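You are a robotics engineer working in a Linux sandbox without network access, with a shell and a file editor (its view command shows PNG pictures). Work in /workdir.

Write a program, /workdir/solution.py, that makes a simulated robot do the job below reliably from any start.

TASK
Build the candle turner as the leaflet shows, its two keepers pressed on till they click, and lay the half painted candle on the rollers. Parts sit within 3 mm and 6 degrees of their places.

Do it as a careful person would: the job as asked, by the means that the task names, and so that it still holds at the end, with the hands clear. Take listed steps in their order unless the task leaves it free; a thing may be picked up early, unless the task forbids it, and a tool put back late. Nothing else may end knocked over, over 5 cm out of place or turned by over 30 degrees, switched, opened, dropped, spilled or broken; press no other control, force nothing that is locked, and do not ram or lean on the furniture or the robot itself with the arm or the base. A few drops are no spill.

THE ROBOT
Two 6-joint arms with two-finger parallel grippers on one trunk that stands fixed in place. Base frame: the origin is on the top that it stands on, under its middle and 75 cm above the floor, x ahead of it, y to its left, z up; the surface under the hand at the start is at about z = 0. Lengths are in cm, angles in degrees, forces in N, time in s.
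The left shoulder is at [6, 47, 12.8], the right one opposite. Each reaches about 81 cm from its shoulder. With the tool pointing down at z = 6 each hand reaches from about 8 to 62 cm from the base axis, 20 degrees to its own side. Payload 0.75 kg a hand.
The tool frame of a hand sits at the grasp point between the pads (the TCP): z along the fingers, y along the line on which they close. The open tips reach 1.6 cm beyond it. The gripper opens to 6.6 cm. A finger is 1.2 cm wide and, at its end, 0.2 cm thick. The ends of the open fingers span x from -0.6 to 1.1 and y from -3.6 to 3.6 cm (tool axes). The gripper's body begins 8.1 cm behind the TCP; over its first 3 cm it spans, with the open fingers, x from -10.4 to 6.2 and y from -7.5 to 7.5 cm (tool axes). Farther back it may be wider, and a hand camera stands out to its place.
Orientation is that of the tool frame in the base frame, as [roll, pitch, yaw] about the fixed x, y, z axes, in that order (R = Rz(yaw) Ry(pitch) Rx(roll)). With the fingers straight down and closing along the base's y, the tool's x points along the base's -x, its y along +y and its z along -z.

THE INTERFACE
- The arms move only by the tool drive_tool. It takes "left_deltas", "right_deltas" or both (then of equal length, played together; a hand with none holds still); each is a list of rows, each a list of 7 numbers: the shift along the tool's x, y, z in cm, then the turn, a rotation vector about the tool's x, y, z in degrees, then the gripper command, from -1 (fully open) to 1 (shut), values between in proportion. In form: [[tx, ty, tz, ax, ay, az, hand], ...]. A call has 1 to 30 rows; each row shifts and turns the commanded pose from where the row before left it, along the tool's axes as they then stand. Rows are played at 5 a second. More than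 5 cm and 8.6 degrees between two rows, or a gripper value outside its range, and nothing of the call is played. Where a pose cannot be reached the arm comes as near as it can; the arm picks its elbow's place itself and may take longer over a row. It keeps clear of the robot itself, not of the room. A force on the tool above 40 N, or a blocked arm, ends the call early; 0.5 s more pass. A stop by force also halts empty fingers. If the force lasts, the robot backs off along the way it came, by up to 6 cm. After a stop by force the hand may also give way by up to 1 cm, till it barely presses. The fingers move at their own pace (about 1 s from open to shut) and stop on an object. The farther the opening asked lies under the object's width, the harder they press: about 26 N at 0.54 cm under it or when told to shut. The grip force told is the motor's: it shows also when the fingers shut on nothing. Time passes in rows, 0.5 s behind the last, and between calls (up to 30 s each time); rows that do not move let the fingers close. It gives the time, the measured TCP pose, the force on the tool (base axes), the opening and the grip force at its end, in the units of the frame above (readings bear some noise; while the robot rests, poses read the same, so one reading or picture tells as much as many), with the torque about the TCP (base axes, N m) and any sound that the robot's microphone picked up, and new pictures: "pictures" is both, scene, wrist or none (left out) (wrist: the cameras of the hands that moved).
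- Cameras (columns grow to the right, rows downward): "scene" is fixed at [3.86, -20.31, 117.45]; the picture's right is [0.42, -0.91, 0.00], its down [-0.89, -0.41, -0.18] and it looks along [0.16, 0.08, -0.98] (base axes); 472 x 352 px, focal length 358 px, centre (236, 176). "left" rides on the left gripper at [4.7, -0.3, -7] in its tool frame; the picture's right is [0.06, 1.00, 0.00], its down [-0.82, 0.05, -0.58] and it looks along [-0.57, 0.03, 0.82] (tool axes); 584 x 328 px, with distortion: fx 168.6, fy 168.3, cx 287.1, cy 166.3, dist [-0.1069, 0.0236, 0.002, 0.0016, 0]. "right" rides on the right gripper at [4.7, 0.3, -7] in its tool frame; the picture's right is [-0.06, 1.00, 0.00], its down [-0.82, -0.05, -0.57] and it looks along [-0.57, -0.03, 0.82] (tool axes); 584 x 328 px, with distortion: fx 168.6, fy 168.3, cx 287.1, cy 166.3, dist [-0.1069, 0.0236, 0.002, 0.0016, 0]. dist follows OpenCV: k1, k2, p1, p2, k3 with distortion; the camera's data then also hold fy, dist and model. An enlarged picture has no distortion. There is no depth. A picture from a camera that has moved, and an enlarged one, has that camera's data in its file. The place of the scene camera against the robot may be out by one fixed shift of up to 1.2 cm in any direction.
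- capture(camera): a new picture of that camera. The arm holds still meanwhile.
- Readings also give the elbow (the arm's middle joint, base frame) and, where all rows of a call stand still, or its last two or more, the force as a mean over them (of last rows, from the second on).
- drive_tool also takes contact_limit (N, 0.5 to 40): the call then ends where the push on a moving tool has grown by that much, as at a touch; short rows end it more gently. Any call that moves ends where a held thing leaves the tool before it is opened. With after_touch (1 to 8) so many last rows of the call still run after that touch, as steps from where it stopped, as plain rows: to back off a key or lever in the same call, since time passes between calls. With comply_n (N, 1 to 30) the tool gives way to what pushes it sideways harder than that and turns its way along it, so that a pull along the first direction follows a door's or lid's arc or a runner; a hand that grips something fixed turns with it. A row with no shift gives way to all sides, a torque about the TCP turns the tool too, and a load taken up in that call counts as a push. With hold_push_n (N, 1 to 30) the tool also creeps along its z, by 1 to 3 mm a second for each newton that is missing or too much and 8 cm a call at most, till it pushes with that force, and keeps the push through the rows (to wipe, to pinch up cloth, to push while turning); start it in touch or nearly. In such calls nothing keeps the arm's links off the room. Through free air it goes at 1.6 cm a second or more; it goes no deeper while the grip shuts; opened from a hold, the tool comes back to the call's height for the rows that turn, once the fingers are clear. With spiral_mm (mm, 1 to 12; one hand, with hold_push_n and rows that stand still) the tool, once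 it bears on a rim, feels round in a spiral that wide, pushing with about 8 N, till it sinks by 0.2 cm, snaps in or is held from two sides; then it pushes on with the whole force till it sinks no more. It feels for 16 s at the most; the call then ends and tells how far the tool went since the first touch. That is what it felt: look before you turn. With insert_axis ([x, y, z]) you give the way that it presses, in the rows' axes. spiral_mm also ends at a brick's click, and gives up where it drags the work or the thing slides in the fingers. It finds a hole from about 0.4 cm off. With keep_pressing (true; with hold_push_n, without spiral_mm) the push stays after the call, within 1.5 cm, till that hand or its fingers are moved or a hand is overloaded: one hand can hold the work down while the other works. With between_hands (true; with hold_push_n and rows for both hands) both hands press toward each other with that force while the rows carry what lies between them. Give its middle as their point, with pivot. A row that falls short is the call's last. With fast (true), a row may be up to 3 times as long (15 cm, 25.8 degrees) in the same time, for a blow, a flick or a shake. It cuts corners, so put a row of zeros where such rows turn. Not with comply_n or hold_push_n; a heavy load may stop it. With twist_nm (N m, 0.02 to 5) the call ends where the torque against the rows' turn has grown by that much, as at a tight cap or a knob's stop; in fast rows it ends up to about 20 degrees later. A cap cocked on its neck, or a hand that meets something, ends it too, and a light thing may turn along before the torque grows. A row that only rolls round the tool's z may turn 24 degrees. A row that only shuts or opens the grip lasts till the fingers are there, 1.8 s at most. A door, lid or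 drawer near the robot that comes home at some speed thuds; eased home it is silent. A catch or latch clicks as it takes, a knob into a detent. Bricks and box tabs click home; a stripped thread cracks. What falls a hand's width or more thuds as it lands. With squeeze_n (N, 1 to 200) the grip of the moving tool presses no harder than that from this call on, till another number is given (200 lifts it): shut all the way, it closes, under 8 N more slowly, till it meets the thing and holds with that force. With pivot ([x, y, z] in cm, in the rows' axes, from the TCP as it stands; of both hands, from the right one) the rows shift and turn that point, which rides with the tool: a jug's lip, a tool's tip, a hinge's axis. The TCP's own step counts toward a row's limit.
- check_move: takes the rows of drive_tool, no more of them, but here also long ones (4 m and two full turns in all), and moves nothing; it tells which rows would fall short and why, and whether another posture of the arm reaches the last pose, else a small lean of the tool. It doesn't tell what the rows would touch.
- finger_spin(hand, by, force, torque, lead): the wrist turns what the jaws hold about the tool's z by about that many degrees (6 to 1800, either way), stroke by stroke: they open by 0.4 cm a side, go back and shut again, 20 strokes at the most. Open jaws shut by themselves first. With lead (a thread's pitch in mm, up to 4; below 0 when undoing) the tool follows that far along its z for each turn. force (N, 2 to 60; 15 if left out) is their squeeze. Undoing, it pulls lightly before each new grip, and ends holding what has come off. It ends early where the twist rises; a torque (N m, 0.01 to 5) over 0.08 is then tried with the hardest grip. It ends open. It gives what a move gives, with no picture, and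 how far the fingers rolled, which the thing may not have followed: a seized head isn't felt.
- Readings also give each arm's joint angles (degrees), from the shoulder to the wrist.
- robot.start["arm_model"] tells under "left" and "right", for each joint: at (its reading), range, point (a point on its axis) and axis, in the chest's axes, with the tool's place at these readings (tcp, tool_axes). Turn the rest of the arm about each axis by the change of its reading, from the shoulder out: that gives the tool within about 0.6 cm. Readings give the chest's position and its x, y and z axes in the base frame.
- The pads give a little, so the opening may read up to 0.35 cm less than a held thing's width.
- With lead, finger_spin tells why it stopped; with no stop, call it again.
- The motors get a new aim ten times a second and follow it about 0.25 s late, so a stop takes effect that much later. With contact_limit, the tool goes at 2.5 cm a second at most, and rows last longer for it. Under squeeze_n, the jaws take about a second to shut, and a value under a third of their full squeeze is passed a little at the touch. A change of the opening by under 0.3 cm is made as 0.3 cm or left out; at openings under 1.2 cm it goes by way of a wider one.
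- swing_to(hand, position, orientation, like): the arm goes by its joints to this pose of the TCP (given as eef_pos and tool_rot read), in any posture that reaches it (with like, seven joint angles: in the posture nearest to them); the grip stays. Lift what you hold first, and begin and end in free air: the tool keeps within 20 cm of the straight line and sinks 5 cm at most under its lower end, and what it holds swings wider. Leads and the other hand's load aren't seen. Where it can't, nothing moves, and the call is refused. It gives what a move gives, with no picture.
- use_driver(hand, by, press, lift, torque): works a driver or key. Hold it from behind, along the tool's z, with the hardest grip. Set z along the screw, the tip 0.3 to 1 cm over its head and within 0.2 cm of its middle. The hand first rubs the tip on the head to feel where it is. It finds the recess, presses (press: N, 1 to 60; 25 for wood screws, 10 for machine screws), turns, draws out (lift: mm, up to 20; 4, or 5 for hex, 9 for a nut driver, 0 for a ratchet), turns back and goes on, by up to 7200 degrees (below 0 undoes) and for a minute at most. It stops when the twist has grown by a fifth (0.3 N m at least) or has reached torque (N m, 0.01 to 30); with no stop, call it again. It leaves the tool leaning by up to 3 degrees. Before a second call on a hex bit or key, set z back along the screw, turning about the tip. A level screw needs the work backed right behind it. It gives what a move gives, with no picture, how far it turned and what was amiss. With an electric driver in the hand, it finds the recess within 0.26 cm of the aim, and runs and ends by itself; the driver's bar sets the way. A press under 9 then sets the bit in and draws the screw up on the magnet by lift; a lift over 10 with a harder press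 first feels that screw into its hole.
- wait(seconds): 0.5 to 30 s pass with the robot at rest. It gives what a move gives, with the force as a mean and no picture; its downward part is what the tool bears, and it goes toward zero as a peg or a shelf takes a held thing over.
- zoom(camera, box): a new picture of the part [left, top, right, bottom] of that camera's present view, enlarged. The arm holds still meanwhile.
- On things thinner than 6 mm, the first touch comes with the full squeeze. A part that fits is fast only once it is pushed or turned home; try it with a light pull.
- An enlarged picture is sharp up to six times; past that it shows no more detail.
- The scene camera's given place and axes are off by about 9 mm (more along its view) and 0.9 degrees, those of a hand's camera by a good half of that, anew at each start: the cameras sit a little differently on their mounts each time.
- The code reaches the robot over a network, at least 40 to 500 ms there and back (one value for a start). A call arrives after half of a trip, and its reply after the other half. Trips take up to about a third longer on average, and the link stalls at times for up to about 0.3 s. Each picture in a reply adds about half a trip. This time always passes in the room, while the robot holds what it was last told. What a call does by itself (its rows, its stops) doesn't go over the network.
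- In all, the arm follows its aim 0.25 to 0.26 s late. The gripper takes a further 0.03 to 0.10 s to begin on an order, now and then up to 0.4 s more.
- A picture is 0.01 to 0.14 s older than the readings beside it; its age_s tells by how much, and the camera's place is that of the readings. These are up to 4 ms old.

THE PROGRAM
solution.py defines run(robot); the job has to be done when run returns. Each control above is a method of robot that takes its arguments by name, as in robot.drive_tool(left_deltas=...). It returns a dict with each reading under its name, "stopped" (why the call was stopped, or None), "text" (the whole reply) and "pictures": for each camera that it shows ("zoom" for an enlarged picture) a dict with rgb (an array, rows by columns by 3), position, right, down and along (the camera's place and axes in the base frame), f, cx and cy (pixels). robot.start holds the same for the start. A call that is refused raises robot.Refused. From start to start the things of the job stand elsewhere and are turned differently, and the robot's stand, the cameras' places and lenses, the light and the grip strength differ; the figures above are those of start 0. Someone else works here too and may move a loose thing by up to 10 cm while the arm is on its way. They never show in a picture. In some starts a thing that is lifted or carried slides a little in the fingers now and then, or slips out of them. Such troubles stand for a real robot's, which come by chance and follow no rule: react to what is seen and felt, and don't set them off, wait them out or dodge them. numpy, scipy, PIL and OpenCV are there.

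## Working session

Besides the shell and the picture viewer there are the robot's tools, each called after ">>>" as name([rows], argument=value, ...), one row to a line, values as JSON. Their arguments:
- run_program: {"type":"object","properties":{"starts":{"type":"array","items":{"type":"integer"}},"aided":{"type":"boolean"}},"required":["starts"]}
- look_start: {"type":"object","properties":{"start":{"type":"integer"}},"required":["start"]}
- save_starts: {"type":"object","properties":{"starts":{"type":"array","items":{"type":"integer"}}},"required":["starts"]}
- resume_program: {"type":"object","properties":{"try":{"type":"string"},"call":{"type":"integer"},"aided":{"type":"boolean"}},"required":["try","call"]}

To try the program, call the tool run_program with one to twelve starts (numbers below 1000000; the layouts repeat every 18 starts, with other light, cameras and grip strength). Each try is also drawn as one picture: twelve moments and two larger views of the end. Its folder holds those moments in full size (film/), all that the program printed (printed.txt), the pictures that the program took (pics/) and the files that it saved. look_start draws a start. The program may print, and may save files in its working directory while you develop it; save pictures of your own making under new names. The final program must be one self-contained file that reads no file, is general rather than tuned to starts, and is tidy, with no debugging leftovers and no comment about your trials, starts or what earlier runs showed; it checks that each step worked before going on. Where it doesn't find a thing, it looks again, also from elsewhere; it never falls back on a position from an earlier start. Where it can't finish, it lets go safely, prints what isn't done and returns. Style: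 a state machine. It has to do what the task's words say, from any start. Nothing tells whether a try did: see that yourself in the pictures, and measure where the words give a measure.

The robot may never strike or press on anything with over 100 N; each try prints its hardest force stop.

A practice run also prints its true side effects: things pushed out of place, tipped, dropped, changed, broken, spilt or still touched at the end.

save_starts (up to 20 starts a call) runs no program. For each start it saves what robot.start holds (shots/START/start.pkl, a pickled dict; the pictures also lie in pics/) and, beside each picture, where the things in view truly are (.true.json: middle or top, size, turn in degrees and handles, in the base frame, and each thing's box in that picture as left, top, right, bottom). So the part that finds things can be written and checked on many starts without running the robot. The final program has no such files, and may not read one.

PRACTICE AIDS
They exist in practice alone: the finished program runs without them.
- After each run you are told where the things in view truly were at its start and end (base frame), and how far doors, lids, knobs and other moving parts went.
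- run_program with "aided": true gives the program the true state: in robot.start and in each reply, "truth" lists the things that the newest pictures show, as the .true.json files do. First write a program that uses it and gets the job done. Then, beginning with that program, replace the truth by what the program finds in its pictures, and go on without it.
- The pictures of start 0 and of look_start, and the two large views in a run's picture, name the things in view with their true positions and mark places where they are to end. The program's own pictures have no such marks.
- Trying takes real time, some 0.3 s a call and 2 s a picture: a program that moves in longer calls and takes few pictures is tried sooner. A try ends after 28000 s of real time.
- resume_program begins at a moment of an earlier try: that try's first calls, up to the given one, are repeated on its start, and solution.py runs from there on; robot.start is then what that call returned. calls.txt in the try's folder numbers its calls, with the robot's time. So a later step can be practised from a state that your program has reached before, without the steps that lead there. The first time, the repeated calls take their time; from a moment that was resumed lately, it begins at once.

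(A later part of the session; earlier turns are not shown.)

```bash
cd /workdir && cat src/a_head.py src/b_solids.py src/c_models.py
```

```text
"""Builds the candle turner: posts, rollers, keepers, hand rest, lacquer pot, candle.

Every part and the kit board are known as solid models. Pictures are matched to these
models, which tells where the cameras, the fingers and the parts truly are. A state
machine fetches one part after the other, steers it over its seat by sight, presses it
home and checks the result before it goes on. Lengths are in cm, forces in N.
"""
import itertools

import cv2
import numpy as np
from scipy.optimize import linprog
from scipy.spatial.transform import Rotation

# ----------------------------------------------------------------------------- poses

EX, EY, EZ = np.eye(3)
RAD = np.pi / 180


def unit(v):
    return np.asarray(v, float) / (np.linalg.norm(v) + 1e-12)


def turn(axis, degrees):
    return Rotation.from_rotvec(unit(axis) * degrees * RAD).as_matrix()


def rotvec(R):
    return Rotation.from_matrix(R[:3, :3]).as_rotvec()


def pose(p=(0, 0, 0), R=None):
    T = np.eye(4)
    T[:3, 3] = p
    if R is not None:
        T[:3, :3] = R
    return T


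def inv(T):
    return pose(-T[:3, :3].T @ T[:3, 3], T[:3, :3].T)


def apply(T, points):
    return np.asarray(points, float) @ T[:3, :3].T + T[:3, 3]


def shifted(T, d):
    return pose(T[:3, 3] + d, T[:3, :3])


def nudged(T, step, pivot):
    """T shifted by step[:3] and turned by step[3:] about pivot, both in outer axes."""
    R = Rotation.from_rotvec(step[3:]).as_matrix()
    return pose(R @ (T[:3, 3] - pivot) + pivot + step[:3], R @ T[:3, :3])


def gap(A, B, at=(0, 0, 0)):
    """The shift of the point `at` and the turn that take pose B to pose A."""
    return np.r_[apply(A, at) - apply(B, at), rotvec(A[:3, :3] @ B[:3, :3].T)]


def angle(A, B):
    return np.linalg.norm(rotvec(A[:3, :3] @ B[:3, :3].T)) / RAD


def blend(A, B, t):
    return nudged(A, gap(B, A) * t, A[:3, 3])


# ----------------------------------------------------------------------------- solids

# Materials: typical RGB, and the spread of log brightness and of log colour ratios.
MATERIALS = {
    "unknown": ((128, 128, 128), 3.0, 1.0),
    "mat": ((92, 116, 150), 0.35, 0.08),
    "table": ((195, 145, 92), 0.40, 0.14),
    "wood": ((190, 140, 82), 0.55, 0.16),
    "walnut": ((100, 62, 45), 0.50, 0.14),
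    "felt": ((108, 128, 98), 0.40, 0.09),
    "pink": ((205, 68, 105), 0.40, 0.22),
    "lid": ((225, 215, 205), 0.35, 0.11),
    "wax": ((222, 215, 220), 0.30, 0.10),
    "mint": ((160, 220, 205), 0.30, 0.10),
    "grey": ((130, 134, 138), 0.38, 0.08),
    "rubber": ((55, 57, 58), 0.40, 0.08),
    "steel": ((165, 162, 160), 0.55, 0.15),
    "finger": ((42, 40, 40), 0.40, 0.12),
}
MATERIAL = {name: i for i, name in enumerate(MATERIALS)}


def tones(rgb):
    """Log brightness and two log colour ratios."""
    v = np.log(np.asarray(rgb, np.float32) + 8)
    return np.stack([v.mean(-1), v[..., 0] - v[..., 1], v[..., 1] - v[..., 2]], -1)


TONE = tones([m[0] for m in MATERIALS.values()])
SPREAD = np.array([(m[1], m[2], m[2]) for m in MATERIALS.values()])


class Solid:
    """A convex piece along one axis: one outline or two for its ends, or a middle and two radii."""

    def __init__(self, material, axis, ends, outline, radii=None, cut=False, lines=True):
        self.material, self.cut, self.lines = MATERIAL[material], cut, lines
        self.ends, self.radii = ends, radii
        self.frame = np.roll(np.eye(3), -axis - 1, axis=0)
        outline = np.asarray(outline, float)
        if radii is None:
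            rings = outline if outline.ndim == 3 else [outline, outline]
        else:
            self.middle = outline
            a = np.arange(20) * np.pi / 10
            rings = [outline + 1.006 * r * np.c_[np.cos(a), np.sin(a)] for r in radii]
        low, high = (np.c_[r, np.full(len(r), e)] @ self.frame for r, e in zip(rings, ends))
        self.corners = np.r_[low, high]
        self.centre = self.corners.mean(0)
        self.size = np.linalg.norm(self.corners - self.centre, axis=1).max()
        sides = np.cross(np.roll(low, -1, 0) - low, high - low)
        sides /= np.linalg.norm(sides, axis=1)[:, None]
        sides *= np.sign(((low - self.centre) * sides).sum(1))[:, None]
        self.normals = np.r_[sides, [-self.frame[2], self.frame[2]]]
        self.offsets = np.r_[(sides * low).sum(1), -ends[0], ends[1]]
        self.segments = (np.r_[low, high, low], np.r_[np.roll(low, -1, 0), np.roll(high, -1, 0), high])

    def span(self, origin, rays):
        """Where rays enter and leave the piece, and through which faces."""
        slope = rays @ self.normals.T
        slope[np.abs(slope) < 1e-9] = 1e-9
        t = (self.offsets - self.normals @ origin) / slope
        enter, leave = np.where(slope < 0, t, -np.inf), np.where(slope > 0, t, np.inf)
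        i, j, k = enter.argmax(1), leave.argmin(1), np.arange(len(rays))
        return enter[k, i], leave[k, j], self.normals[i], self.normals[j]

    def edges(self, eye):
        """The straight stretches (starts, ends) that may show as lines from `eye`."""
        if self.radii is None:
            return self.segments
        (a0, a1), (r0, r1) = self.ends, self.radii
        e = self.frame @ eye - [*self.middle, 0]
        reach = (r0 + (r1 - r0) * (e[2] - a0) / (a1 - a0)) / (np.hypot(e[0], e[1]) + 1e-9)
        limb = np.arctan2(e[1], e[0]) + np.arccos(np.clip(reach, -1, 1)) * np.array([-1, 1])
        n = 32 if max(r0, r1) > 0.6 else 12
        a, w = np.arange(n) * 2 * np.pi / n, np.pi / n

        def ring(r, at, a):
            return np.c_[self.middle + r * np.c_[np.cos(a), np.sin(a)], np.full(len(a), at)] @ self.frame

        s = 1 + w * w / 3
        return (np.r_[ring(r0, a0, limb), ring(r0 * s, a0, a - w), ring(r1 * s, a1, a - w)],
                np.r_[ring(r1, a1, limb), ring(r0 * s, a0, a + w), ring(r1 * s, a1, a + w)])


def block(material, x, y, z, **options):
    (x0, x1), (y0, y1) = sorted(x), sorted(y)
    return Solid(material, 2, z, [(x0, y0), (x1, y0), (x1, y1), (x0, y1)], **options)


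def rod(material, axis, ends, radius, middle=(0, 0), end_radius=None, **options):
    radii = (radius, radius if end_radius is None else end_radius)
    if ends[0] > ends[1]:
        ends, radii = ends[::-1], radii[::-1]
    return Solid(material, axis, ends, middle, radii, **options)


def both(half, about=0.0):
    return about - half, about + half


class Shape:
    """Solids, of which the first may have others cut out of it."""

    def __init__(self, *solids):
        self.solids = solids
        self.filled = [s for s in solids if not s.cut]
        self.cuts = [s for s in solids if s.cut]
        self.corners = np.concatenate([s.corners for s in self.filled])
        self.low, self.high = self.corners.min(0), self.corners.max(0)
        self.centre = (self.low + self.high) / 2
        self.size = np.linalg.norm(self.corners - self.centre, axis=1).max()

    def trace(self, origin, rays):
        """Depth, material, normal and hollowness of what each unit ray meets first."""
        n = len(rays)
        depth, material = np.full(n, np.inf), np.zeros(n, int)
        normal, hollow = np.zeros((n, 3)), np.zeros(n, bool)
        for s in self.filled:
            k = rays_near(origin, rays, s.centre, s.size)
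            if not len(k):
                continue
            t, out, face, _ = s.span(origin, rays[k])
            inside = np.zeros(len(k), bool)
            if s is self.filled[0] and self.cuts:
                spans = [c.span(origin, rays[k]) for c in self.cuts]
                for t0, t1, _, wall in spans + spans:
                    m = (t0 <= t + 1e-4) & (t < t1)
                    t[m], face[m], inside[m] = t1[m], -wall[m], True
            m = (t < out) & (t > 0) & (t < depth[k])
            k = k[m]
            depth[k], material[k], normal[k], hollow[k] = t[m], s.material, face[m], inside[m]
        return depth, material, normal, hollow

    def distance(self, points):
        """How far points lie outside the shape, at least; negative inside."""
        return np.min([(points @ s.normals.T - s.offsets).max(1) for s in self.filled], axis=0)

    def surface(self, spacing):
        """Points spread over the outside, with their normals and materials."""
        found = []
        for axis, side in itertools.product(range(3), (-1, 1)):
            counts = np.ceil((self.high - self.low) / spacing).astype(int)
            counts[axis] = 1
            ticks = [a + (b - a) * (np.arange(n) + 0.5) / n for a, b, n in zip(self.low, self.high, counts)]
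            eye = self.centre + np.eye(3)[axis] * side * 1000
            rays = np.stack(np.meshgrid(*ticks), -1).reshape(-1, 3) - eye
            rays /= np.linalg.norm(rays, axis=1)[:, None]
            depth, material, normal, hollow = self.trace(eye, rays)
            k = (np.abs(normal[:, axis]) > 0.69) & ~hollow
            found.append((eye + rays[k] * depth[k, None], normal[k], material[k]))
        return [np.concatenate(v) for v in zip(*found)]


def rays_near(origin, rays, centre, size):
    d = centre - origin
    along = rays @ d
    return np.flatnonzero((d @ d - along ** 2 < size ** 2) & (along > -size))


class Body:
    """A shape at a pose."""

    def __init__(self, shape, T):
        self.shape, self.T = shape, T

    @property
    def centre(self):
        return apply(self.T, self.shape.centre)


def clearance(points, bodies):
    """How near the points come to any of the bodies."""
    return min(b.shape.distance(apply(inv(b.T), points)).min() for b in bodies)


def trace(bodies, origin, rays):
    """For unit rays: depth, index of the body (-1 for none), material, normal, hollowness."""
    n = len(rays)
    depth, which, material = np.full(n, np.inf), np.full(n, -1), np.zeros(n, int)
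    normal, hollow = np.zeros((n, 3)), np.zeros(n, bool)
    for i, b in enumerate(bodies):
        k = rays_near(origin, rays, b.centre, b.shape.size)
        if len(k):
            R = b.T[:3, :3]
            t, mat, face, inside = b.shape.trace((origin - b.T[:3, 3]) @ R, rays[k] @ R)
            m = t < depth[k]
            k = k[m]
            depth[k], which[k], material[k], normal[k], hollow[k] = t[m], i, mat[m], face[m] @ R.T, inside[m]
    return depth, which, material, normal, hollow


# ----------------------------------------------------------------------------- the kit

# The kit's frame lies on the table under the middle of the turner's base: x away from the
# robot, y to its left. Posts and keepers are long in their x, the other parts in their y.
BOARD_TOP, BASE_TOP, SOCKET_FLOOR = 0.9, 2.7, 1.5
BOARD_X, BOARD_Y = both(17, 0.5), both(38)
SIDES = (-1, 1)


def pin(x, y, foot, top, radius):
    return [rod("steel", 2, (foot, top - radius / 3), radius, (x, y)),
            rod("steel", 2, (top - radius / 3, top), radius, (x, y), radius * 0.68)]


def rack(marks, y, floor, top):
    """A bar whose teeth and notches take turns between the marks."""
    return [block("wood", marks[i:i + 2], both(0.4, y), (BOARD_TOP, floor if i % 2 else top))
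            for i in range(len(marks) - 1)]


def kit_shape():
    """The base with its sockets and pins, the board with its holders, the table and the leaflet."""
    solids = [block("wood", both(6), both(11.2), (BOARD_TOP, BASE_TOP)),
              rod("wood", 2, (SOCKET_FLOOR, BASE_TOP), 1.55, (-4, -8.8), cut=True),
              block("mat", both(16.93, 0.5), both(37.93), (BOARD_TOP - 0.01, BOARD_TOP)),
              block("table", BOARD_X, BOARD_Y, (0, BOARD_TOP - 0.01), lines=False),
              block("table", (-45, 38), (-41, 90), (-1, 0), lines=False),
              Solid("unknown", 1, both(21.5), [(0, 19.2), (26.5, 38.4), (26.5, 40), (0, 40)], lines=False)]
    for s in SIDES:
        solids += [block("wood", both(2.83, 1.5), both(0.73, 8.5 * s), (SOCKET_FLOOR, BASE_TOP), cut=True),
                   *rack((-11.8, -11, -9, -5, -3, -2.2), 24 + 5 * s, 2.1, 2.9),
                   *rack((-6, -5.15, -2.85, -2), -22.75 + 3.25 * s, 1.65, 2.6),
                   *pin(-4, 2.5 + 5.5 * s, BASE_TOP, 4.3, 0.4)]
        for t in SIDES:
            solids += [block("wood", (4.1 * s, 6.9 * s), (11.3 * t, 12.1 * t), (BOARD_TOP, 1.4)),
                       block("wood", (6.1 * s, 6.9 * s), (9.3 * t, 11.3 * t), (BOARD_TOP, 1.4)),
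                       block("wood", (3, 7), (17.5 * s + 0.8 * t, 17.5 * s + 1.4 * t), (BOARD_TOP, 1.7))]
    return Shape(*solids)


def post_shape():
    solids = [block("wood", both(2.8), both(0.7), (0, 6.1))]
    for s in SIDES:
        notch = [(4.75, -0.15), (4.97, -0.325), (6.1, -0.325), (6.1, 0.325), (4.97, 0.325), (4.75, 0.15)]
        mouth = [(5.85, -0.325), (6.1, -0.46), (6.1, 0.46), (5.85, 0.325)]
        solids += [Solid("wood", 1, both(0.7), np.array(o) + [0, 1.1 * s], cut=True) for o in (notch, mouth)]
        solids += pin(2.2 * s, 0, 6.1, 6.9, 0.25)
    return Shape(*solids)


def roller_shape(material, knob):
    solids = [rod(material, 1, both(7.2), 0.9), rod("steel", 1, both(7.6), 0.42),
              rod("steel", 1, (-9.9 if knob else -9.4, 9.4), 0.27)]
    return Shape(*solids, *[rod("pink", 1, (-11.2, -9.9), 1.4)] * knob)


class Kind:
    """A sort of part.

    grips: where it may be pinched, as (point, closing axis, width, drawback).
    stances: the axes that may point up when it lies about, each with the number of quarter
    turns in the hand that stand it upright. spin: the axis that it is round about.
    twin: whether a half turn about its upright axis leaves it as it was.
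    """

    def __init__(self, shape, grips, stances, spin=None, twin=False):
        self.shape, self.grips, self.stances, self.spin, self.twin = shape, grips, stances, spin, twin
        self.points, self.normals, self.materials = shape.surface(0.5)
        k = np.random.default_rng(0).permutation(len(self.points))[:120]
        self.marks = self.points[k], self.normals[k], self.materials[k]
        self.hull = np.r_[self.points[k], shape.corners[::3]]

    def tidy(self, T):
        """Takes out the turn about a round part's axis, which cannot be told."""
        if self.spin is None or abs(T[2, :3] @ self.spin) > 0.9:
            return T
        axis = T[:3, :3] @ self.spin
        x = unit(np.cross(axis, EZ))
        return pose(T[:3, 3], np.c_[x, axis, np.cross(x, axis)] if self.spin[1] else np.c_[x, np.cross(axis, x), axis])

    def turns(self, T):
        """The quarter turns that the part needs when it lies at T."""
        up = T[2, :3]
        return max(self.stances, key=lambda s: np.r_[np.abs(up[:2]), up[2]] @ s[0])[1]

    def hypotheses(self, tumbled):
        """The upward axes to look for."""
        return [up for up, turns in self.stances if turns == 0 or tumbled or self.spin is EZ and turns == 1]

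    def alike(self, T):
        """The poses at which the part fills the same space as at T."""
        angles = range(0, 360, 15) if self.spin is EZ else (0, 180) if self.twin else (0,)
        return [T @ pose(R=turn(EZ, a)) for a in angles]


def round_grips(width, middle):
    return [((0, middle + y, -0.15), EX, width, 0.3 * abs(y)) for y in (0, -1.5, 1.5, -3, 3)]


KIT = kit_shape()
POST = Kind(post_shape(), [((0, 0, 4.2), EY, 1.4, 0), ((0, 0, 3.4), EX, 5.6, 3)],
            [(EZ, 0), (EY, 1), (EX, 1)], twin=True)
PLAIN_ROLLER = Kind(roller_shape("grey", False), round_grips(1.8, 0), [(EZ, 0)], spin=EY, twin=True)
DRIVE_ROLLER = Kind(roller_shape("rubber", True), round_grips(1.8, -0.5), [(EZ, 0)], spin=EY)
KEEPER = Kind(Shape(block("walnut", both(2.9), both(0.8), (0, 1.6))),
              [((0, 0, 0.8), EY, 1.6, 0), ((0, 0, 0.8), EX, 5.8, 3), ((0, 0, 0.8), EZ, 1.6, 1)],
              [(EZ, 0), (EY, 1), (EX, 1), (-EZ, 2)], twin=True)
REST = Kind(Shape(block("walnut", both(1.1), both(7), (0, 1.8)), block("felt", both(1.1), both(7), (1.8, 3))),
            [((0, y, 1.2), EX, 2.2, 0.4 * abs(y)) for y in (0, -2, 2)] + [((0, 0, 1.5), EZ, 3.0, 0)],
            [(EZ, 0), (EY, 1), (EX, 2), (-EZ, 2)], twin=True)
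POT = Kind(Shape(rod("pink", 2, (0, 2.7), 1.5), rod("lid", 2, (2.7, 3.6), 1.6)),
           [((0, 0, 2.0), turn(EZ, a) @ EX, 3.0, 0) for a in range(0, 180, 15)],
           [(EZ, 0), (EY, 1), (-EZ, 2)], spin=EZ)
CANDLE = Kind(Shape(rod("mint", 1, (1.9, 7.1), 1.1), rod("wax", 1, (-3.5, 1.9), 1.1),
                    rod("wax", 1, (-3.5, -4.7), 1.1, end_radius=0.92),
                    rod("wax", 1, (-4.7, -6.2), 0.92, end_radius=0.16), rod("wax", 1, (-6.2, -7.1), 0.12)),
              round_grips(2.2, 0.7), [(EZ, 0)], spin=EY)


class Step:
    """One seat to fill. The part may first touch `entry` above it; it is then pushed home
    with the force `push`, or without one let go `drop` above the seat."""

    def __init__(self, name, kind, seat, entry, push=0, drop=0.0, click=False):
        self.name, self.kind, self.seat, self.entry = name, kind, pose(seat), entry
        self.push, self.drop, self.click = push, drop, click
        self.part, self.tries = None, 0


def leaflet():
    """The steps in the leaflet's order; the base is in its place already."""
    return [Step("right post", POST, (1.5, -8.5, SOCKET_FLOOR), 1.2, push=10),
            Step("left post", POST, (1.5, 8.5, SOCKET_FLOOR), 1.2, push=10),
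            Step("drive roller", DRIVE_ROLLER, (0.4, 0, 6.55), 1.5, drop=0.1),
            Step("plain roller", PLAIN_ROLLER, (2.6, 0, 6.55), 1.5, drop=0.4),
            Step("right keeper", KEEPER, (1.5, -8.5, 7.6), 0.8, push=26, click=True),
            Step("left keeper", KEEPER, (1.5, 8.5, 7.6), 0.8, push=26, click=True),
            Step("hand rest", REST, (-4, 2.5, BASE_TOP), 1.6, push=10),
            Step("lacquer pot", POT, (-4, -8.8, SOCKET_FLOOR), 1.2, push=8),
            Step("candle", CANDLE, (1.5, -0.25, 8.22), 1.2, drop=0.05)]


# ----------------------------------------------------------------------------- the robot's shape

OPEN = 6.6
PINCH = np.array([0.37, 0, 1.3])
STAND = Shape(rod("unknown", 2, (0, 3), 6, lines=False), rod("unknown", 2, (3, 90), 3, lines=False),
              *[rod("unknown", 2, (0, 18), 10, (6, 47 * s), lines=False) for s in SIDES])
PALM = Shape(block("finger", both(3), both(7.5), (-12, -8.1)), block("finger", both(3.5), both(4), (-22, -12)),
             block("finger", (3, 6.4), both(2), (-10, -6.3)),
             block("finger", (-10.4, -3), both(4.5), (-13, -8.1))).surface(1.6)[0]


def finger_shape(opening):
    """Both fingers in the tool's frame."""
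    def ring(s, x0, x1, y0, y1):
        y0, y1 = s * (0.505 * opening + y0), s * (0.505 * opening + y1)
        return [(x0, y0), (x1, y0), (x1, y1), (x0, y1)]

    tips = [Solid("finger", 2, (-2.4, 1.6), [ring(s, -1.66, 1.65, 0.41, 1.86), ring(s, -0.14, 0.89, -0.01, 0.06)])
            for s in SIDES]
    roots = [Solid("finger", 2, (-8.1, -2.4), [ring(s, -3.2, 3.4, 0.6, 3.6), ring(s, -1.8, 2.0, 0.35, 2.3)],
                   lines=False) for s in SIDES]
    return Shape(*tips, *roots)


def finger_points(opening):
    """Points along the fingers' edges, closest together at the tips."""
    solids = finger_shape(opening).solids
    t = (1 - np.linspace(0, 1, 6) ** 1.7)[:, None, None]
    return np.concatenate([(s.corners[:4] * (1 - t) + s.corners[4:] * t).reshape(-1, 3) for s in solids])
```

```bash
cd /workdir && cat src/d_vision.py src/e_kin.py src/f_arm.py
```

```text
# ----------------------------------------------------------------------------- pictures


def camera_pose(picture):
    u, _, vt = np.linalg.svd(np.c_[picture["right"], picture["down"], picture["along"]])
    return pose(picture["position"], u @ vt)


class View:
    """A picture without distortion; T is the camera's pose (x right, y down, z along)."""

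    def __init__(self, picture, T=None):
        rgb = np.asarray(picture["rgb"], np.uint8)
        self.f, self.c = picture["f"], np.array([picture["cx"], picture["cy"]]) - 0.5
        self.T = camera_pose(picture) if T is None else T
        if picture.get("dist") is not None:
            K = np.array([[self.f, 0, self.c[0]], [0, picture.get("fy", self.f), self.c[1]], [0, 0, 1]])
            rgb = cv2.undistort(rgb, K, np.array(picture["dist"], float), None,
                                np.array([[self.f, 0, self.c[0]], [0, self.f, self.c[1]], [0, 0, 1]]))
        self.rgb = rgb
        self.size = np.array(rgb.shape[1::-1])
        self.smooth = cv2.GaussianBlur(rgb.astype(np.float32), (0, 0), 0.8)
        self.cast = np.zeros(3)

    @property
    def eye(self):
        return self.T[:3, 3]

    def project(self, points):
        p = (np.atleast_2d(points) - self.eye) @ self.T[:3, :3]
        z = np.maximum(p[:, 2], 1e-3)
        return self.c + self.f * p[:, :2] / z[:, None], p[:, 2]

    def rays(self, pixels):
        d = np.c_[(np.atleast_2d(pixels) - self.c) / self.f, np.ones(len(np.atleast_2d(pixels)))]
        return (d / np.linalg.norm(d, axis=1)[:, None]) @ self.T[:3, :3].T

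    def on_level(self, pixels, z):
        d = self.rays(pixels)
        return self.eye + d * ((z - self.eye[2]) / np.minimum(d[:, 2], -1e-3))[:, None]

    def shows(self, pixels, margin=0):
        return ((pixels >= margin) & (pixels <= self.size - 1 - margin)).all(-1)

    def colours(self, pixels):
        flat = pixels.reshape(-1, 2).astype(np.float32)
        pad = -len(flat) % 512
        grid = np.r_[flat, np.zeros((pad, 2), np.float32)].reshape(-1, 512, 2)
        out = cv2.remap(self.smooth, grid, None, cv2.INTER_LINEAR, borderMode=cv2.BORDER_REPLICATE)
        return out.reshape(-1, 3)[:len(flat)].reshape(*pixels.shape[:-1], 3)

    def likeness(self, tone, material):
        """From 0 to 1: how well tones suit materials."""
        d = (tone - self.cast - TONE[material]) / SPREAD[material]
        return (1 + (d * d).sum(-1) / 6) ** -3.0


class Outline:
    """Points on the lines that some bodies should show in a view, and what lies on both sides."""

    def __init__(self, view, targets, others=(), spacing=5.0, limit=900):
        self.view = view
        bodies = list(targets) + [b for b in others if not any(b is t for t in targets)]
        a, b, owner, self.source = [], [], [], []
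        for i, body in enumerate(targets):
            eye = apply(inv(body.T), view.eye)
            for j, s in enumerate(body.shape.solids):
                if s.lines:
                    start, end = s.edges(eye)
                    a.append(apply(body.T, start))
                    b.append(apply(body.T, end))
                    owner.append(np.c_[np.full(len(start), i), np.full(len(start), j), np.arange(len(start))])
        a, b, owner = np.concatenate(a), np.concatenate(b), np.concatenate(owner)
        length = np.linalg.norm(b - a, axis=1)
        way = (b - a) / (length[:, None] + 1e-9)
        nearest = a + way * np.clip(((view.eye - a) * way).sum(1), 0, length)[:, None]
        pixels = length * view.f / np.maximum(np.linalg.norm(nearest - view.eye, axis=1), 3)
        count = np.floor(np.minimum(pixels / spacing, 150) + np.arange(len(a)) * 0.618 % 1).astype(int)
        line = np.repeat(np.arange(len(a)), count)
        part = (np.arange(len(line)) - np.repeat(np.cumsum(count) - count, count) + 0.5) / count[line]
        points = a[line] + (b - a)[line] * part[:, None]
        uv, z = view.project(points)
        along = view.project(points + 0.02 * way[line])[0] - uv
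        stretch = np.linalg.norm(along, axis=1)
        k = np.flatnonzero((z > 2) & view.shows(uv, 3) & (stretch > 0.002 * view.f / np.maximum(z, 1)))
        k = k[np.linspace(0, len(k) - 1, min(len(k), 4 * limit)).astype(int)]
        points, uv, line, part = points[k], uv[k], line[k], part[k]
        across = along[k][:, ::-1] * [1, -1] / stretch[k, None]
        far = np.linalg.norm(points - view.eye, axis=1)
        n = len(k)
        sides = np.r_[uv - 1.6 * across, uv + 1.6 * across]
        depth, which, material, normal, hollow = (
            v.reshape(2, n, *v.shape[1:]) for v in trace(bodies, view.eye, view.rays(sides)))
        slack = 0.08 + 7 * far / view.f
        mine = (which == owner[line, 0]) & (np.abs(depth - far) < slack)
        step = np.abs(np.minimum(depth[0], 1e3) - np.minimum(depth[1], 1e3)) > 2 * slack
        crease = (normal[0] * normal[1]).sum(1) < 0.75
        differ = material[0] != material[1]
        k = np.flatnonzero(mine.any(0) & (depth > far - slack).all(0) & (differ | step | crease))
        k = k[np.linspace(0, len(k) - 1, min(len(k), limit)).astype(int)]
        self.points, self.uv, self.across, self.far = points[k], uv[k], across[k], far[k]
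        self.material, self.line, self.source = material[:, k], line[k], np.c_[owner[line[k]], part[k]]
        light = 0.55 * np.maximum(normal[:, k, 2], 0) - 0.45 * hollow[:, k]
        self.shade = light[1] - light[0]
        self.plain = ~differ[k]

    def __len__(self):
        return len(self.points)

    def strength(self, before, after, slope):
        """How well a change from the tones before to those after passes for each point's line."""
        m = self.material.reshape(2, -1, *[1] * (before.ndim - 2))
        change = after - before
        fit = np.sqrt(self.view.likeness(before, m[0]) * self.view.likeness(after, m[1]))
        known = (m[0] > 0) & (m[1] > 0)
        expected = (TONE[m[1]] - TONE[m[0]]) * [0.5, 1, 1]
        expected[..., 0] += 0.5 * self.shade.reshape(m[0].shape)
        change = change * [0.5, 1, 1]
        size = np.linalg.norm(expected, axis=-1)
        agree = (change * expected).sum(-1) / (np.linalg.norm(change, axis=-1) * size + 1e-6)
        sure = known * np.clip(size / 0.2, 0, 1)
        return fit * (1 - sure * 0.85 * np.clip(0.6 - agree, 0, 1)) * slope / (slope + 0.035)

    def candidates(self, reach):
        """Pixels (n, 4, 2) on each point's normal where its line may be, and their weights."""
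        t = np.arange(-reach - 3, reach + 4.0)
        line = self.uv[:, None] + t[:, None] * self.across[:, None]
        side = self.across[:, None, ::-1] * [1.5, -1.5]
        rgb = sum(self.view.colours(line + k * side) for k in (-1, 0, 1)) / 3
        tone = tones(rgb)
        level = np.linalg.norm(rgb[:, 2:] - rgb[:, :-2], axis=-1)[:, 1:-1]
        slope = np.linalg.norm((tone[:, 4:-2] - tone[:, 2:-4]) * [0.7, 1, 1], axis=-1) / 2
        left, middle, right = level[:, :-2], level[:, 1:-1], level[:, 2:]
        peak = (middle >= left) & (middle > right) & self.view.shows(line[:, 3:-3], 2)
        weight = self.strength(tone[:, :-6] * 0.5 + tone[:, 1:-5] * 0.5,
                               tone[:, 6:] * 0.5 + tone[:, 5:-1] * 0.5, slope) * peak
        at = t[3:-3] + np.clip(0.5 * (left - right) / np.minimum(left - 2 * middle + right, -1e-6), -0.5, 0.5)
        best = np.argsort(-weight, axis=1)[:, :4]
        at, weight = np.take_along_axis(at, best, 1), np.take_along_axis(weight, best, 1)
        return self.uv[:, None] + at[..., None] * self.across[:, None], weight

    def best_shift(self, reach):
        """The shift in pixels, within reach, that lays the outline best on the picture."""
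        step = max(1.0, reach / 14)
        g = np.arange(-reach, reach + step / 2, step)
        shifts = np.stack(np.meshgrid(g, g), -1).reshape(-1, 2)
        at = self.uv[:, None] + shifts
        w = self.across[:, None] * max(2.0, 0.9 * step)
        before, after = tones(self.view.colours(at - w)), tones(self.view.colours(at + w))
        slope = np.linalg.norm((after - before) * [0.7, 1, 1], axis=-1) / 6
        score = (self.strength(before, after, slope) * self.view.shows(at)).mean(0)
        return shifts[np.argmax(score * (1 - 0.1 * (shifts ** 2).sum(1) / reach ** 2))]


class Fit:
    """The outcome of matching: the move, its covariance, and the share of lines found."""

    def __init__(self, move, covariance, found, count):
        self.move, self.covariance, self.found, self.count = move, covariance, found, count


def match(views, targets, others, doubt, pivot, cameras=False, reach=(14, 7, 4), carried=()):
    """Finds the rigid move about pivot that lays the targets' lines on the pictures.

    doubt is the move's covariance, or its six standard deviations. Nothing is changed:
    with `cameras`, the views (and the bodies `carried` with them) are thought to be off,
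    and the inverse of the move corrects them.
    """
    doubt = np.asarray(doubt, float)
    prior = np.linalg.inv(np.diag(doubt ** 2) if doubt.ndim == 1 else doubt)
    state, H, found, count = np.zeros(6), prior, 0.0, 0
    for r in reach:
        move = nudged(np.eye(4), state, pivot)
        moved = [Body(b.shape, move @ b.T) for b in targets]
        rest = [Body(b.shape, move @ b.T) if cameras else b
                for b in others if not any(b is t for t in targets)] + list(carried)
        lines = [o for o in (Outline(v, moved, rest) for v in views) if len(o) > 3]
        if not lines:
            return Fit(move, np.linalg.inv(prior), 0.0, 0)
        if r > 20:
            seen = [(o, o.uv[:, None] + o.best_shift(r), np.full((len(o), 1), 0.3))
                    for o in (Outline(o.view, moved, rest, limit=160) for o in lines)]
        else:
            seen = [(o, *o.candidates(r)) for o in lines]
        start = [apply(inv(move), o.points) for o, _, _ in seen]
        for width in np.geomspace(0.6 * r, max(1.0, 0.2 * r), 6) * (3 if r > 20 else 1):
            move = nudged(np.eye(4), state, pivot)
            H, g, found, count = prior.copy(), -prior @ state, 0.0, 0
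            for (o, pixels, weight), points in zip(seen, start):
                view, points = o.view, apply(move, points)
                uv, z = view.project(points)
                miss = ((pixels - uv[:, None]) * o.across[:, None]).sum(-1)
                weight = weight / (1 + (miss / width) ** 2) ** 2
                k, best = np.arange(len(uv)), weight.argmax(1)
                miss, weight = miss[k, best], weight[k, best]
                pull = np.c_[o.across, -((uv - view.c) * o.across).sum(1) / view.f] * (view.f / z)[:, None]
                pull = pull @ view.T[:3, :3].T
                J = np.c_[pull, np.cross(points - pivot - state[:3], pull)]
                crowd = 1 + np.bincount(o.line)[o.line] / 6
                w = np.minimum(2 * weight, 1) / crowd / (0.5 + (0.02 * view.f / z) ** 2)
                H += J.T @ (J * w[:, None])
                g += J.T @ (w * miss)
                clear = np.where(o.plain, 0.4, 1.0)
                found += (clear * np.minimum(weight / 0.15, 1) * (np.abs(miss) < 1.5 + 0.05 * view.f / z)).sum()
                count += clear.sum()
            state = state + np.linalg.solve(H, g)
    return Fit(nudged(np.eye(4), state, pivot), np.linalg.inv(H), found / count, count)


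# ----------------------------------------------------------------------------- kinematics


def rot_y(a):
    c, s = np.cos(a), np.sin(a)
    return np.array([[c, 0, s], [0, 1, 0], [-s, 0, c]])


def rot_z(a):
    c, s = np.cos(a), np.sin(a)
    return np.array([[c, -s, 0], [s, c, 0], [0, 0, 1]])


class Linkage:
    """One arm's six joints (radians): waist, shoulder, elbow, forearm roll, wrist, tool roll."""

    def __init__(self, model, chest):
        points = np.array(model["point"], float) + chest
        self.shoulder = points[1]
        self.upper = np.linalg.norm(points[3] - points[1])
        self.fore = np.linalg.norm(points[5] - points[3])
        self.hand = np.linalg.norm(np.array(model["tcp"]) + chest - points[5])
        rise = points[3] - points[1]
        ahead = np.cross(model["axis"][1], EZ)
        self.crank = np.arctan2(rise @ ahead, rise[2]) - model["at"][1] * RAD
        self.range = np.delete(np.array(model["range"], float), 2, 0) * RAD

    def chain(self, q):
        """The tool's pose, and each joint's axis and a point on it."""
        waist = rot_z(q[0])
        elbow = self.shoulder + waist @ rot_y(q[1] + self.crank)[:, 2] * self.upper
        fore = waist @ rot_y(q[1] + q[2]) @ rot_z(q[3])
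        wrist = elbow + fore[:, 2] * self.fore
        R = fore @ rot_y(q[4]) @ rot_z(q[5])
        axes = np.array([EZ, waist[:, 1], waist[:, 1], fore[:, 2], fore[:, 1], R[:, 2]])
        points = np.array([self.shoulder, self.shoulder, elbow, wrist, wrist, wrist])
        return pose(wrist + R[:, 2] * self.hand, R), axes, points

    def tool(self, q):
        return self.chain(q)[0]

    def joints(self, T):
        """The joints for one pose or many, with the elbow up and the wrist bent down."""
        d = T[..., :3, 3] - T[..., :3, 2] * self.hand - self.shoulder
        x, y, z = np.moveaxis(d, -1, 0)
        a, b = self.upper, self.fore
        bend = np.arccos(np.clip(((d * d).sum(-1) - a * a - b * b) / (2 * a * b), -1, 1))
        lean = np.arctan2(np.hypot(x, y), z) - np.arctan2(b * np.sin(bend), a + b * np.cos(bend))
        waist = np.arctan2(y, x)
        c, s, cp, sp = np.cos(waist), np.sin(waist), np.cos(lean + bend), np.sin(lean + bend)
        fore = np.stack([np.stack(v, -1) for v in ((c * cp, s * cp, -sp), (-s, c, 0 * c), (c * sp, s * sp, cp))], -2)
        W = fore @ T[..., :3, :3]
        return np.stack([waist, lean - self.crank, bend + self.crank, np.arctan2(W[..., 1, 2], W[..., 0, 2]),
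                         np.arccos(np.clip(W[..., 2, 2], -1, 1)), np.arctan2(W[..., 2, 1], -W[..., 2, 0])], -1)

    def margin(self, T):
        """Degrees by which poses stay clear of the joints' ends and of stretched postures."""
        q = self.joints(T)
        low = np.maximum(self.range[:, 0], [-np.pi, -np.pi, self.crank + 15 * RAD, -115 * RAD, 10 * RAD, -np.pi])
        high = np.minimum(self.range[:, 1], [np.pi, np.pi, np.pi, 115 * RAD, np.pi, np.pi])
        return np.minimum(q - low, high - q).min(-1) / RAD


# ----------------------------------------------------------------------------- an arm

FRICTION = np.array([0.15, 0.7, 0.48, 0.15, 0.25, 0.17]) * RAD
DROOP = np.array([0.0, 0.83, 0.48, 0.65, 0.35, 0.0]) * RAD


class Arm:
    """One arm. Its poses are true ones in the kit's frame, unless they are called read or aim.

    What lies between the readings and the truth (the camera's mount, the joints' offsets and
    sag, the stand's place) is learnt from pictures with a Kalman filter.
    """

    def __init__(self, robot, side):
        self.robot, self.side = robot, side
        start = robot.start
        self.links = Linkage(start["arm_model"][side], np.array(start["chest position"]))
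        self.note(start)
        self.frame = start["pictures"][side]
        self.given_mount = inv(self.read) @ camera_pose(self.frame)
        self.mount, self.stand = self.given_mount.copy(), np.eye(4)
        self.offset, self.sag = np.zeros(6), np.zeros(6)
        self.doubt = np.diag(np.r_[[0.4] * 3, [0.5 * RAD] * 3, np.array([1, 1, 1, 2.5, 2.5, 2.5]) * RAD,
                                   1.0, 1.0, 0.3, np.array([0.3, 0.3, 0.7, 0.01, 0.4, 0.4, 0.6, 0.6, 0.01]) * RAD] ** 2)
        self.drift = np.diag(np.r_[[0] * 6, [0.03 * RAD] * 6, [0.015] * 3, [0] * 9] ** 2)
        self.aim, self.synced = self.read.copy(), False
        self.heading, self.bias = np.zeros(6), np.zeros((2, 6))
        self.jaw = OPEN
        self.cast = np.zeros(3)
        self.park = tool_pose((26, 52 if side == "left" else -52, 25), 0)

    def note(self, reply):
        s = self.side
        R = Rotation.from_euler("xyz", reply[s + "_tool_rot"], degrees=True).as_matrix()
        self.read = pose(reply[s + "_eef_pos"], R)
        self.opening, self.force = reply[s + "_gripper_width"], np.array(reply[s + "_contact_force"])
        self.reply = reply
        return reply

    # ---- from readings to the truth and back

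    def load(self, q):
        """The weight that each joint bears, in proportion."""
        T, axes, points = self.links.chain(q)
        hand = (points[4] + T[:3, 3]) / 2
        lever = hand - points
        lever[1:3] += 0.7 * ((points[2] + points[4]) / 2 - points[1:3])
        return (np.cross(lever, -EZ) * axes).sum(1) / [1, 60, 40, 10, 10, 10]

    def true(self, q):
        return self.stand @ self.links.tool(q + self.offset + self.sag * self.load(q))

    def joints_for(self, T):
        q = self.links.joints(inv(self.stand) @ T) - self.offset
        return q - self.sag * self.load(q)

    def margin(self, T):
        return self.links.margin(inv(self.stand) @ T)

    @property
    def q(self):
        return self.links.joints(self.read)

    @property
    def tool(self):
        return self.true(self.q)

    @property
    def shoulder(self):
        return apply(self.stand, self.links.shoulder)

    @property
    def fingers(self):
        return Body(finger_shape(self.opening), self.tool)

    def sensitivity(self, fingers_only=False):
        """How the camera's pose changes with each thing that is learnt."""
        q, T = self.q, self.tool
        eye, R = apply(T, self.mount[:3, 3]), T[:3, :3]
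        _, axes, points = self.links.chain(q + self.offset)
        axes, points = axes @ self.stand[:3, :3].T, apply(self.stand, points)
        joints = np.r_[np.cross(axes, eye - points).T, axes.T]
        stand = np.eye(6)
        stand[:3, 3:] = np.cross(np.eye(3), eye - self.shoulder).T
        rest = np.c_[joints, stand, joints * self.load(q)]
        return np.c_[np.kron(np.eye(2), R), rest * (not fingers_only)]

    def learn(self, J, spread, correction, covariance):
        gain = self.doubt @ J.T @ np.linalg.inv(spread)
        step = gain @ correction
        self.doubt = self.doubt - gain @ (spread - covariance) @ gain.T + self.drift
        self.mount = nudged(self.mount, step[:6], self.mount[:3, 3])
        self.offset, self.sag = self.offset + step[6:12], self.sag + step[18:]
        self.stand = nudged(self.stand, step[12:18], self.shoulder)

    # ---- pictures

    def picture(self, zoom=1.0, at=None):
        """A picture, enlarged round the point `at`."""
        p = self.frame
        size = np.array(p["rgb"].shape[1::-1], float)
        middle = size / 2
        if at is not None:
            d = apply(inv(self.tool @ self.mount), at)
            xy = np.clip(d[:2] / max(d[2], 1.0), -1.5, 1.5)
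            middle = [p["cx"], p["cy"]] + p["f"] * xy * (1 - 0.08 * min(xy @ xy, 2))
        half = size / zoom / 2
        middle = np.clip(middle, half, size - half)
        box = [int(round(v)) for v in (*(middle - half), *(middle + half))]
        picture = self.robot.zoom(camera=self.side, box=box)["pictures"]["zoom"]
        self.read = camera_pose(picture) @ inv(self.given_mount)
        view = View(picture, self.tool @ self.mount)
        view.cast = self.cast
        return view

    def calibrate(self, view, targets, others, carried=(), fingers_only=False):
        """Matches bodies whose places are sure. If they show, corrects the view and learns from it."""
        J = self.sensitivity(fingers_only)
        noise = np.r_[[0.035] * 3, [0.1 * RAD] * 3] * (0.3 if fingers_only else 1)
        spread = J @ self.doubt @ J.T + np.diag(noise ** 2)
        sigma = np.sqrt(np.diag(spread))
        pixels = 2.5 * view.f * (sigma[3:].max() + sigma[:3].max() / 15)
        reach = [r for r in (50, 24, 14) if r < 2 * pixels] + [8, 4]
        fit = match([view], targets, others, spread, view.eye, True, reach, carried)
        if fit.found < 0.45 or fit.count < 25:
            return False
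        T = inv(fit.move) @ view.T
        self.learn(J, spread, gap(T, view.T), fit.covariance)
        view.T = self.tool @ self.mount if fingers_only else T
        return True

    # ---- moves

    def drive(self, poses, **options):
        """Plays rows that take the aim through the poses (given as read)."""
        hand = float(np.clip(1 - 2 * self.jaw / OPEN, -1, 1))
        rows = []
        for T in poses:
            d = gap(T, self.aim)
            n = int(max(np.linalg.norm(d[:3]) / 4.8, np.linalg.norm(d[3:]) / RAD / 8.3)) + 1
            start = self.aim
            for i in range(n):
                goal = blend(start, T, (i + 1) / n)
                step = inv(self.aim) @ goal
                rows.append([*map(float, step[:3, 3]), *map(float, rotvec(step) / RAD), hand])
                self.aim = goal
        for i in range(0, len(rows), 30):
            reply = self.note(self.robot.drive_tool(**{self.side + "_deltas": rows[i:i + 30]}, **options))
            if reply["stopped"]:
                break
        if reply["stopped"] or "hold_push_n" in options or np.linalg.norm(gap(self.aim, self.read)[:3]) > 2.8:
            self.aim, self.synced = self.links.tool(self.q + self.lag(self.q, 0)), False
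        return reply

    def lag(self, q, heading):
        """How far the joints rest behind their aim after moving in the given directions."""
        share = (1 + heading) / 2
        return FRICTION * heading - DROOP * self.load(q) + (1 - share) * self.bias[0] + share * self.bias[1]

    def sync(self):
        """Gives the arm an absolute aim, since a stop leaves the present one in doubt."""
        T = self.links.tool(self.q + self.lag(self.q, 0))
        angles = Rotation.from_matrix(T[:3, :3]).as_euler("xyz", degrees=True)
        self.note(self.robot.swing_to(hand=self.side, position=T[:3, 3].tolist(), orientation=angles.tolist()))
        self.aim, self.synced, self.heading, self.bias = T, True, np.zeros(6), np.zeros((2, 6))

    def follow(self, path, free=True, **options):
        """Takes the joints along a path of readings, making up for their friction.

        What a move through free air falls short by is added to the next one.
        """
        last = self.q
        far = np.abs(path[-1] - last).max() > 8 * RAD
        self.bias *= 0.3 if far else 1.0
        aims = []
        for q in path:
            self.heading = np.clip(self.heading + (q - last) / (0.04 * RAD), -1, 1)
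            aims.append(self.links.tool(q + self.lag(q, self.heading)))
            last = q
        reply = self.drive(aims, **options)
        if free and not reply["stopped"]:
            short = np.clip(last - self.q, -0.6 * RAD, 0.6 * RAD) * (0.5 if far else 0.9)
            self.bias += short * np.array([self.heading < -0.9, self.heading > 0.9])
            self.bias = np.clip(self.bias, -0.8 * RAD, 0.8 * RAD)
        return reply

    def route(self, start, goal, pace):
        """Readings from one pose to another: straight if it is near, else round by the joints."""
        q0, q1 = self.joints_for(start), self.joints_for(goal)
        d = gap(goal, start)
        near = np.linalg.norm(d[:3]) < 16 and np.linalg.norm(d[3:]) < 20 * RAD
        length = max(np.linalg.norm(d[:3]), np.linalg.norm(d[3:]) / RAD / 2, np.abs(q1 - q0).max() / RAD / 2.5)
        n = int(length / pace * 1.2) + 1 + (length > pace)
        t = np.arange(1, n + 1) / n
        t = t - 0.12 * np.sin(2 * np.pi * t) * (np.abs(t - 0.5) * 2) ** 0.5
        if near:
            return [self.joints_for(blend(start, goal, s)) for s in t]
        poses = [self.true(q0 + (q1 - q0) * s) for s in t]
        for T, s in zip(poses, t):
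            T[2, 3] = max(T[2, 3], start[2, 3] + d[2] * s)
        return [self.joints_for(T) for T in poses]

    def move(self, *goals, pace=3.0, **options):
        path, start = [], self.tool
        for goal in goals:
            path += self.route(start, goal, pace)
            start = goal
        return self.follow(path, **options)

    def grip(self, opening, rows=2, **options):
        self.jaw = min(opening, OPEN)
        return self.drive([self.aim] * rows, **options)


def tool_pose(p, yaw=0.0, lean=0.0):
    """Fingers down, turned by yaw about the vertical; the tips lean ahead by `lean`."""
    return pose(p, turn(EZ, yaw) @ np.diag([-1.0, 1.0, -1.0]) @ turn(EY, -lean))
```

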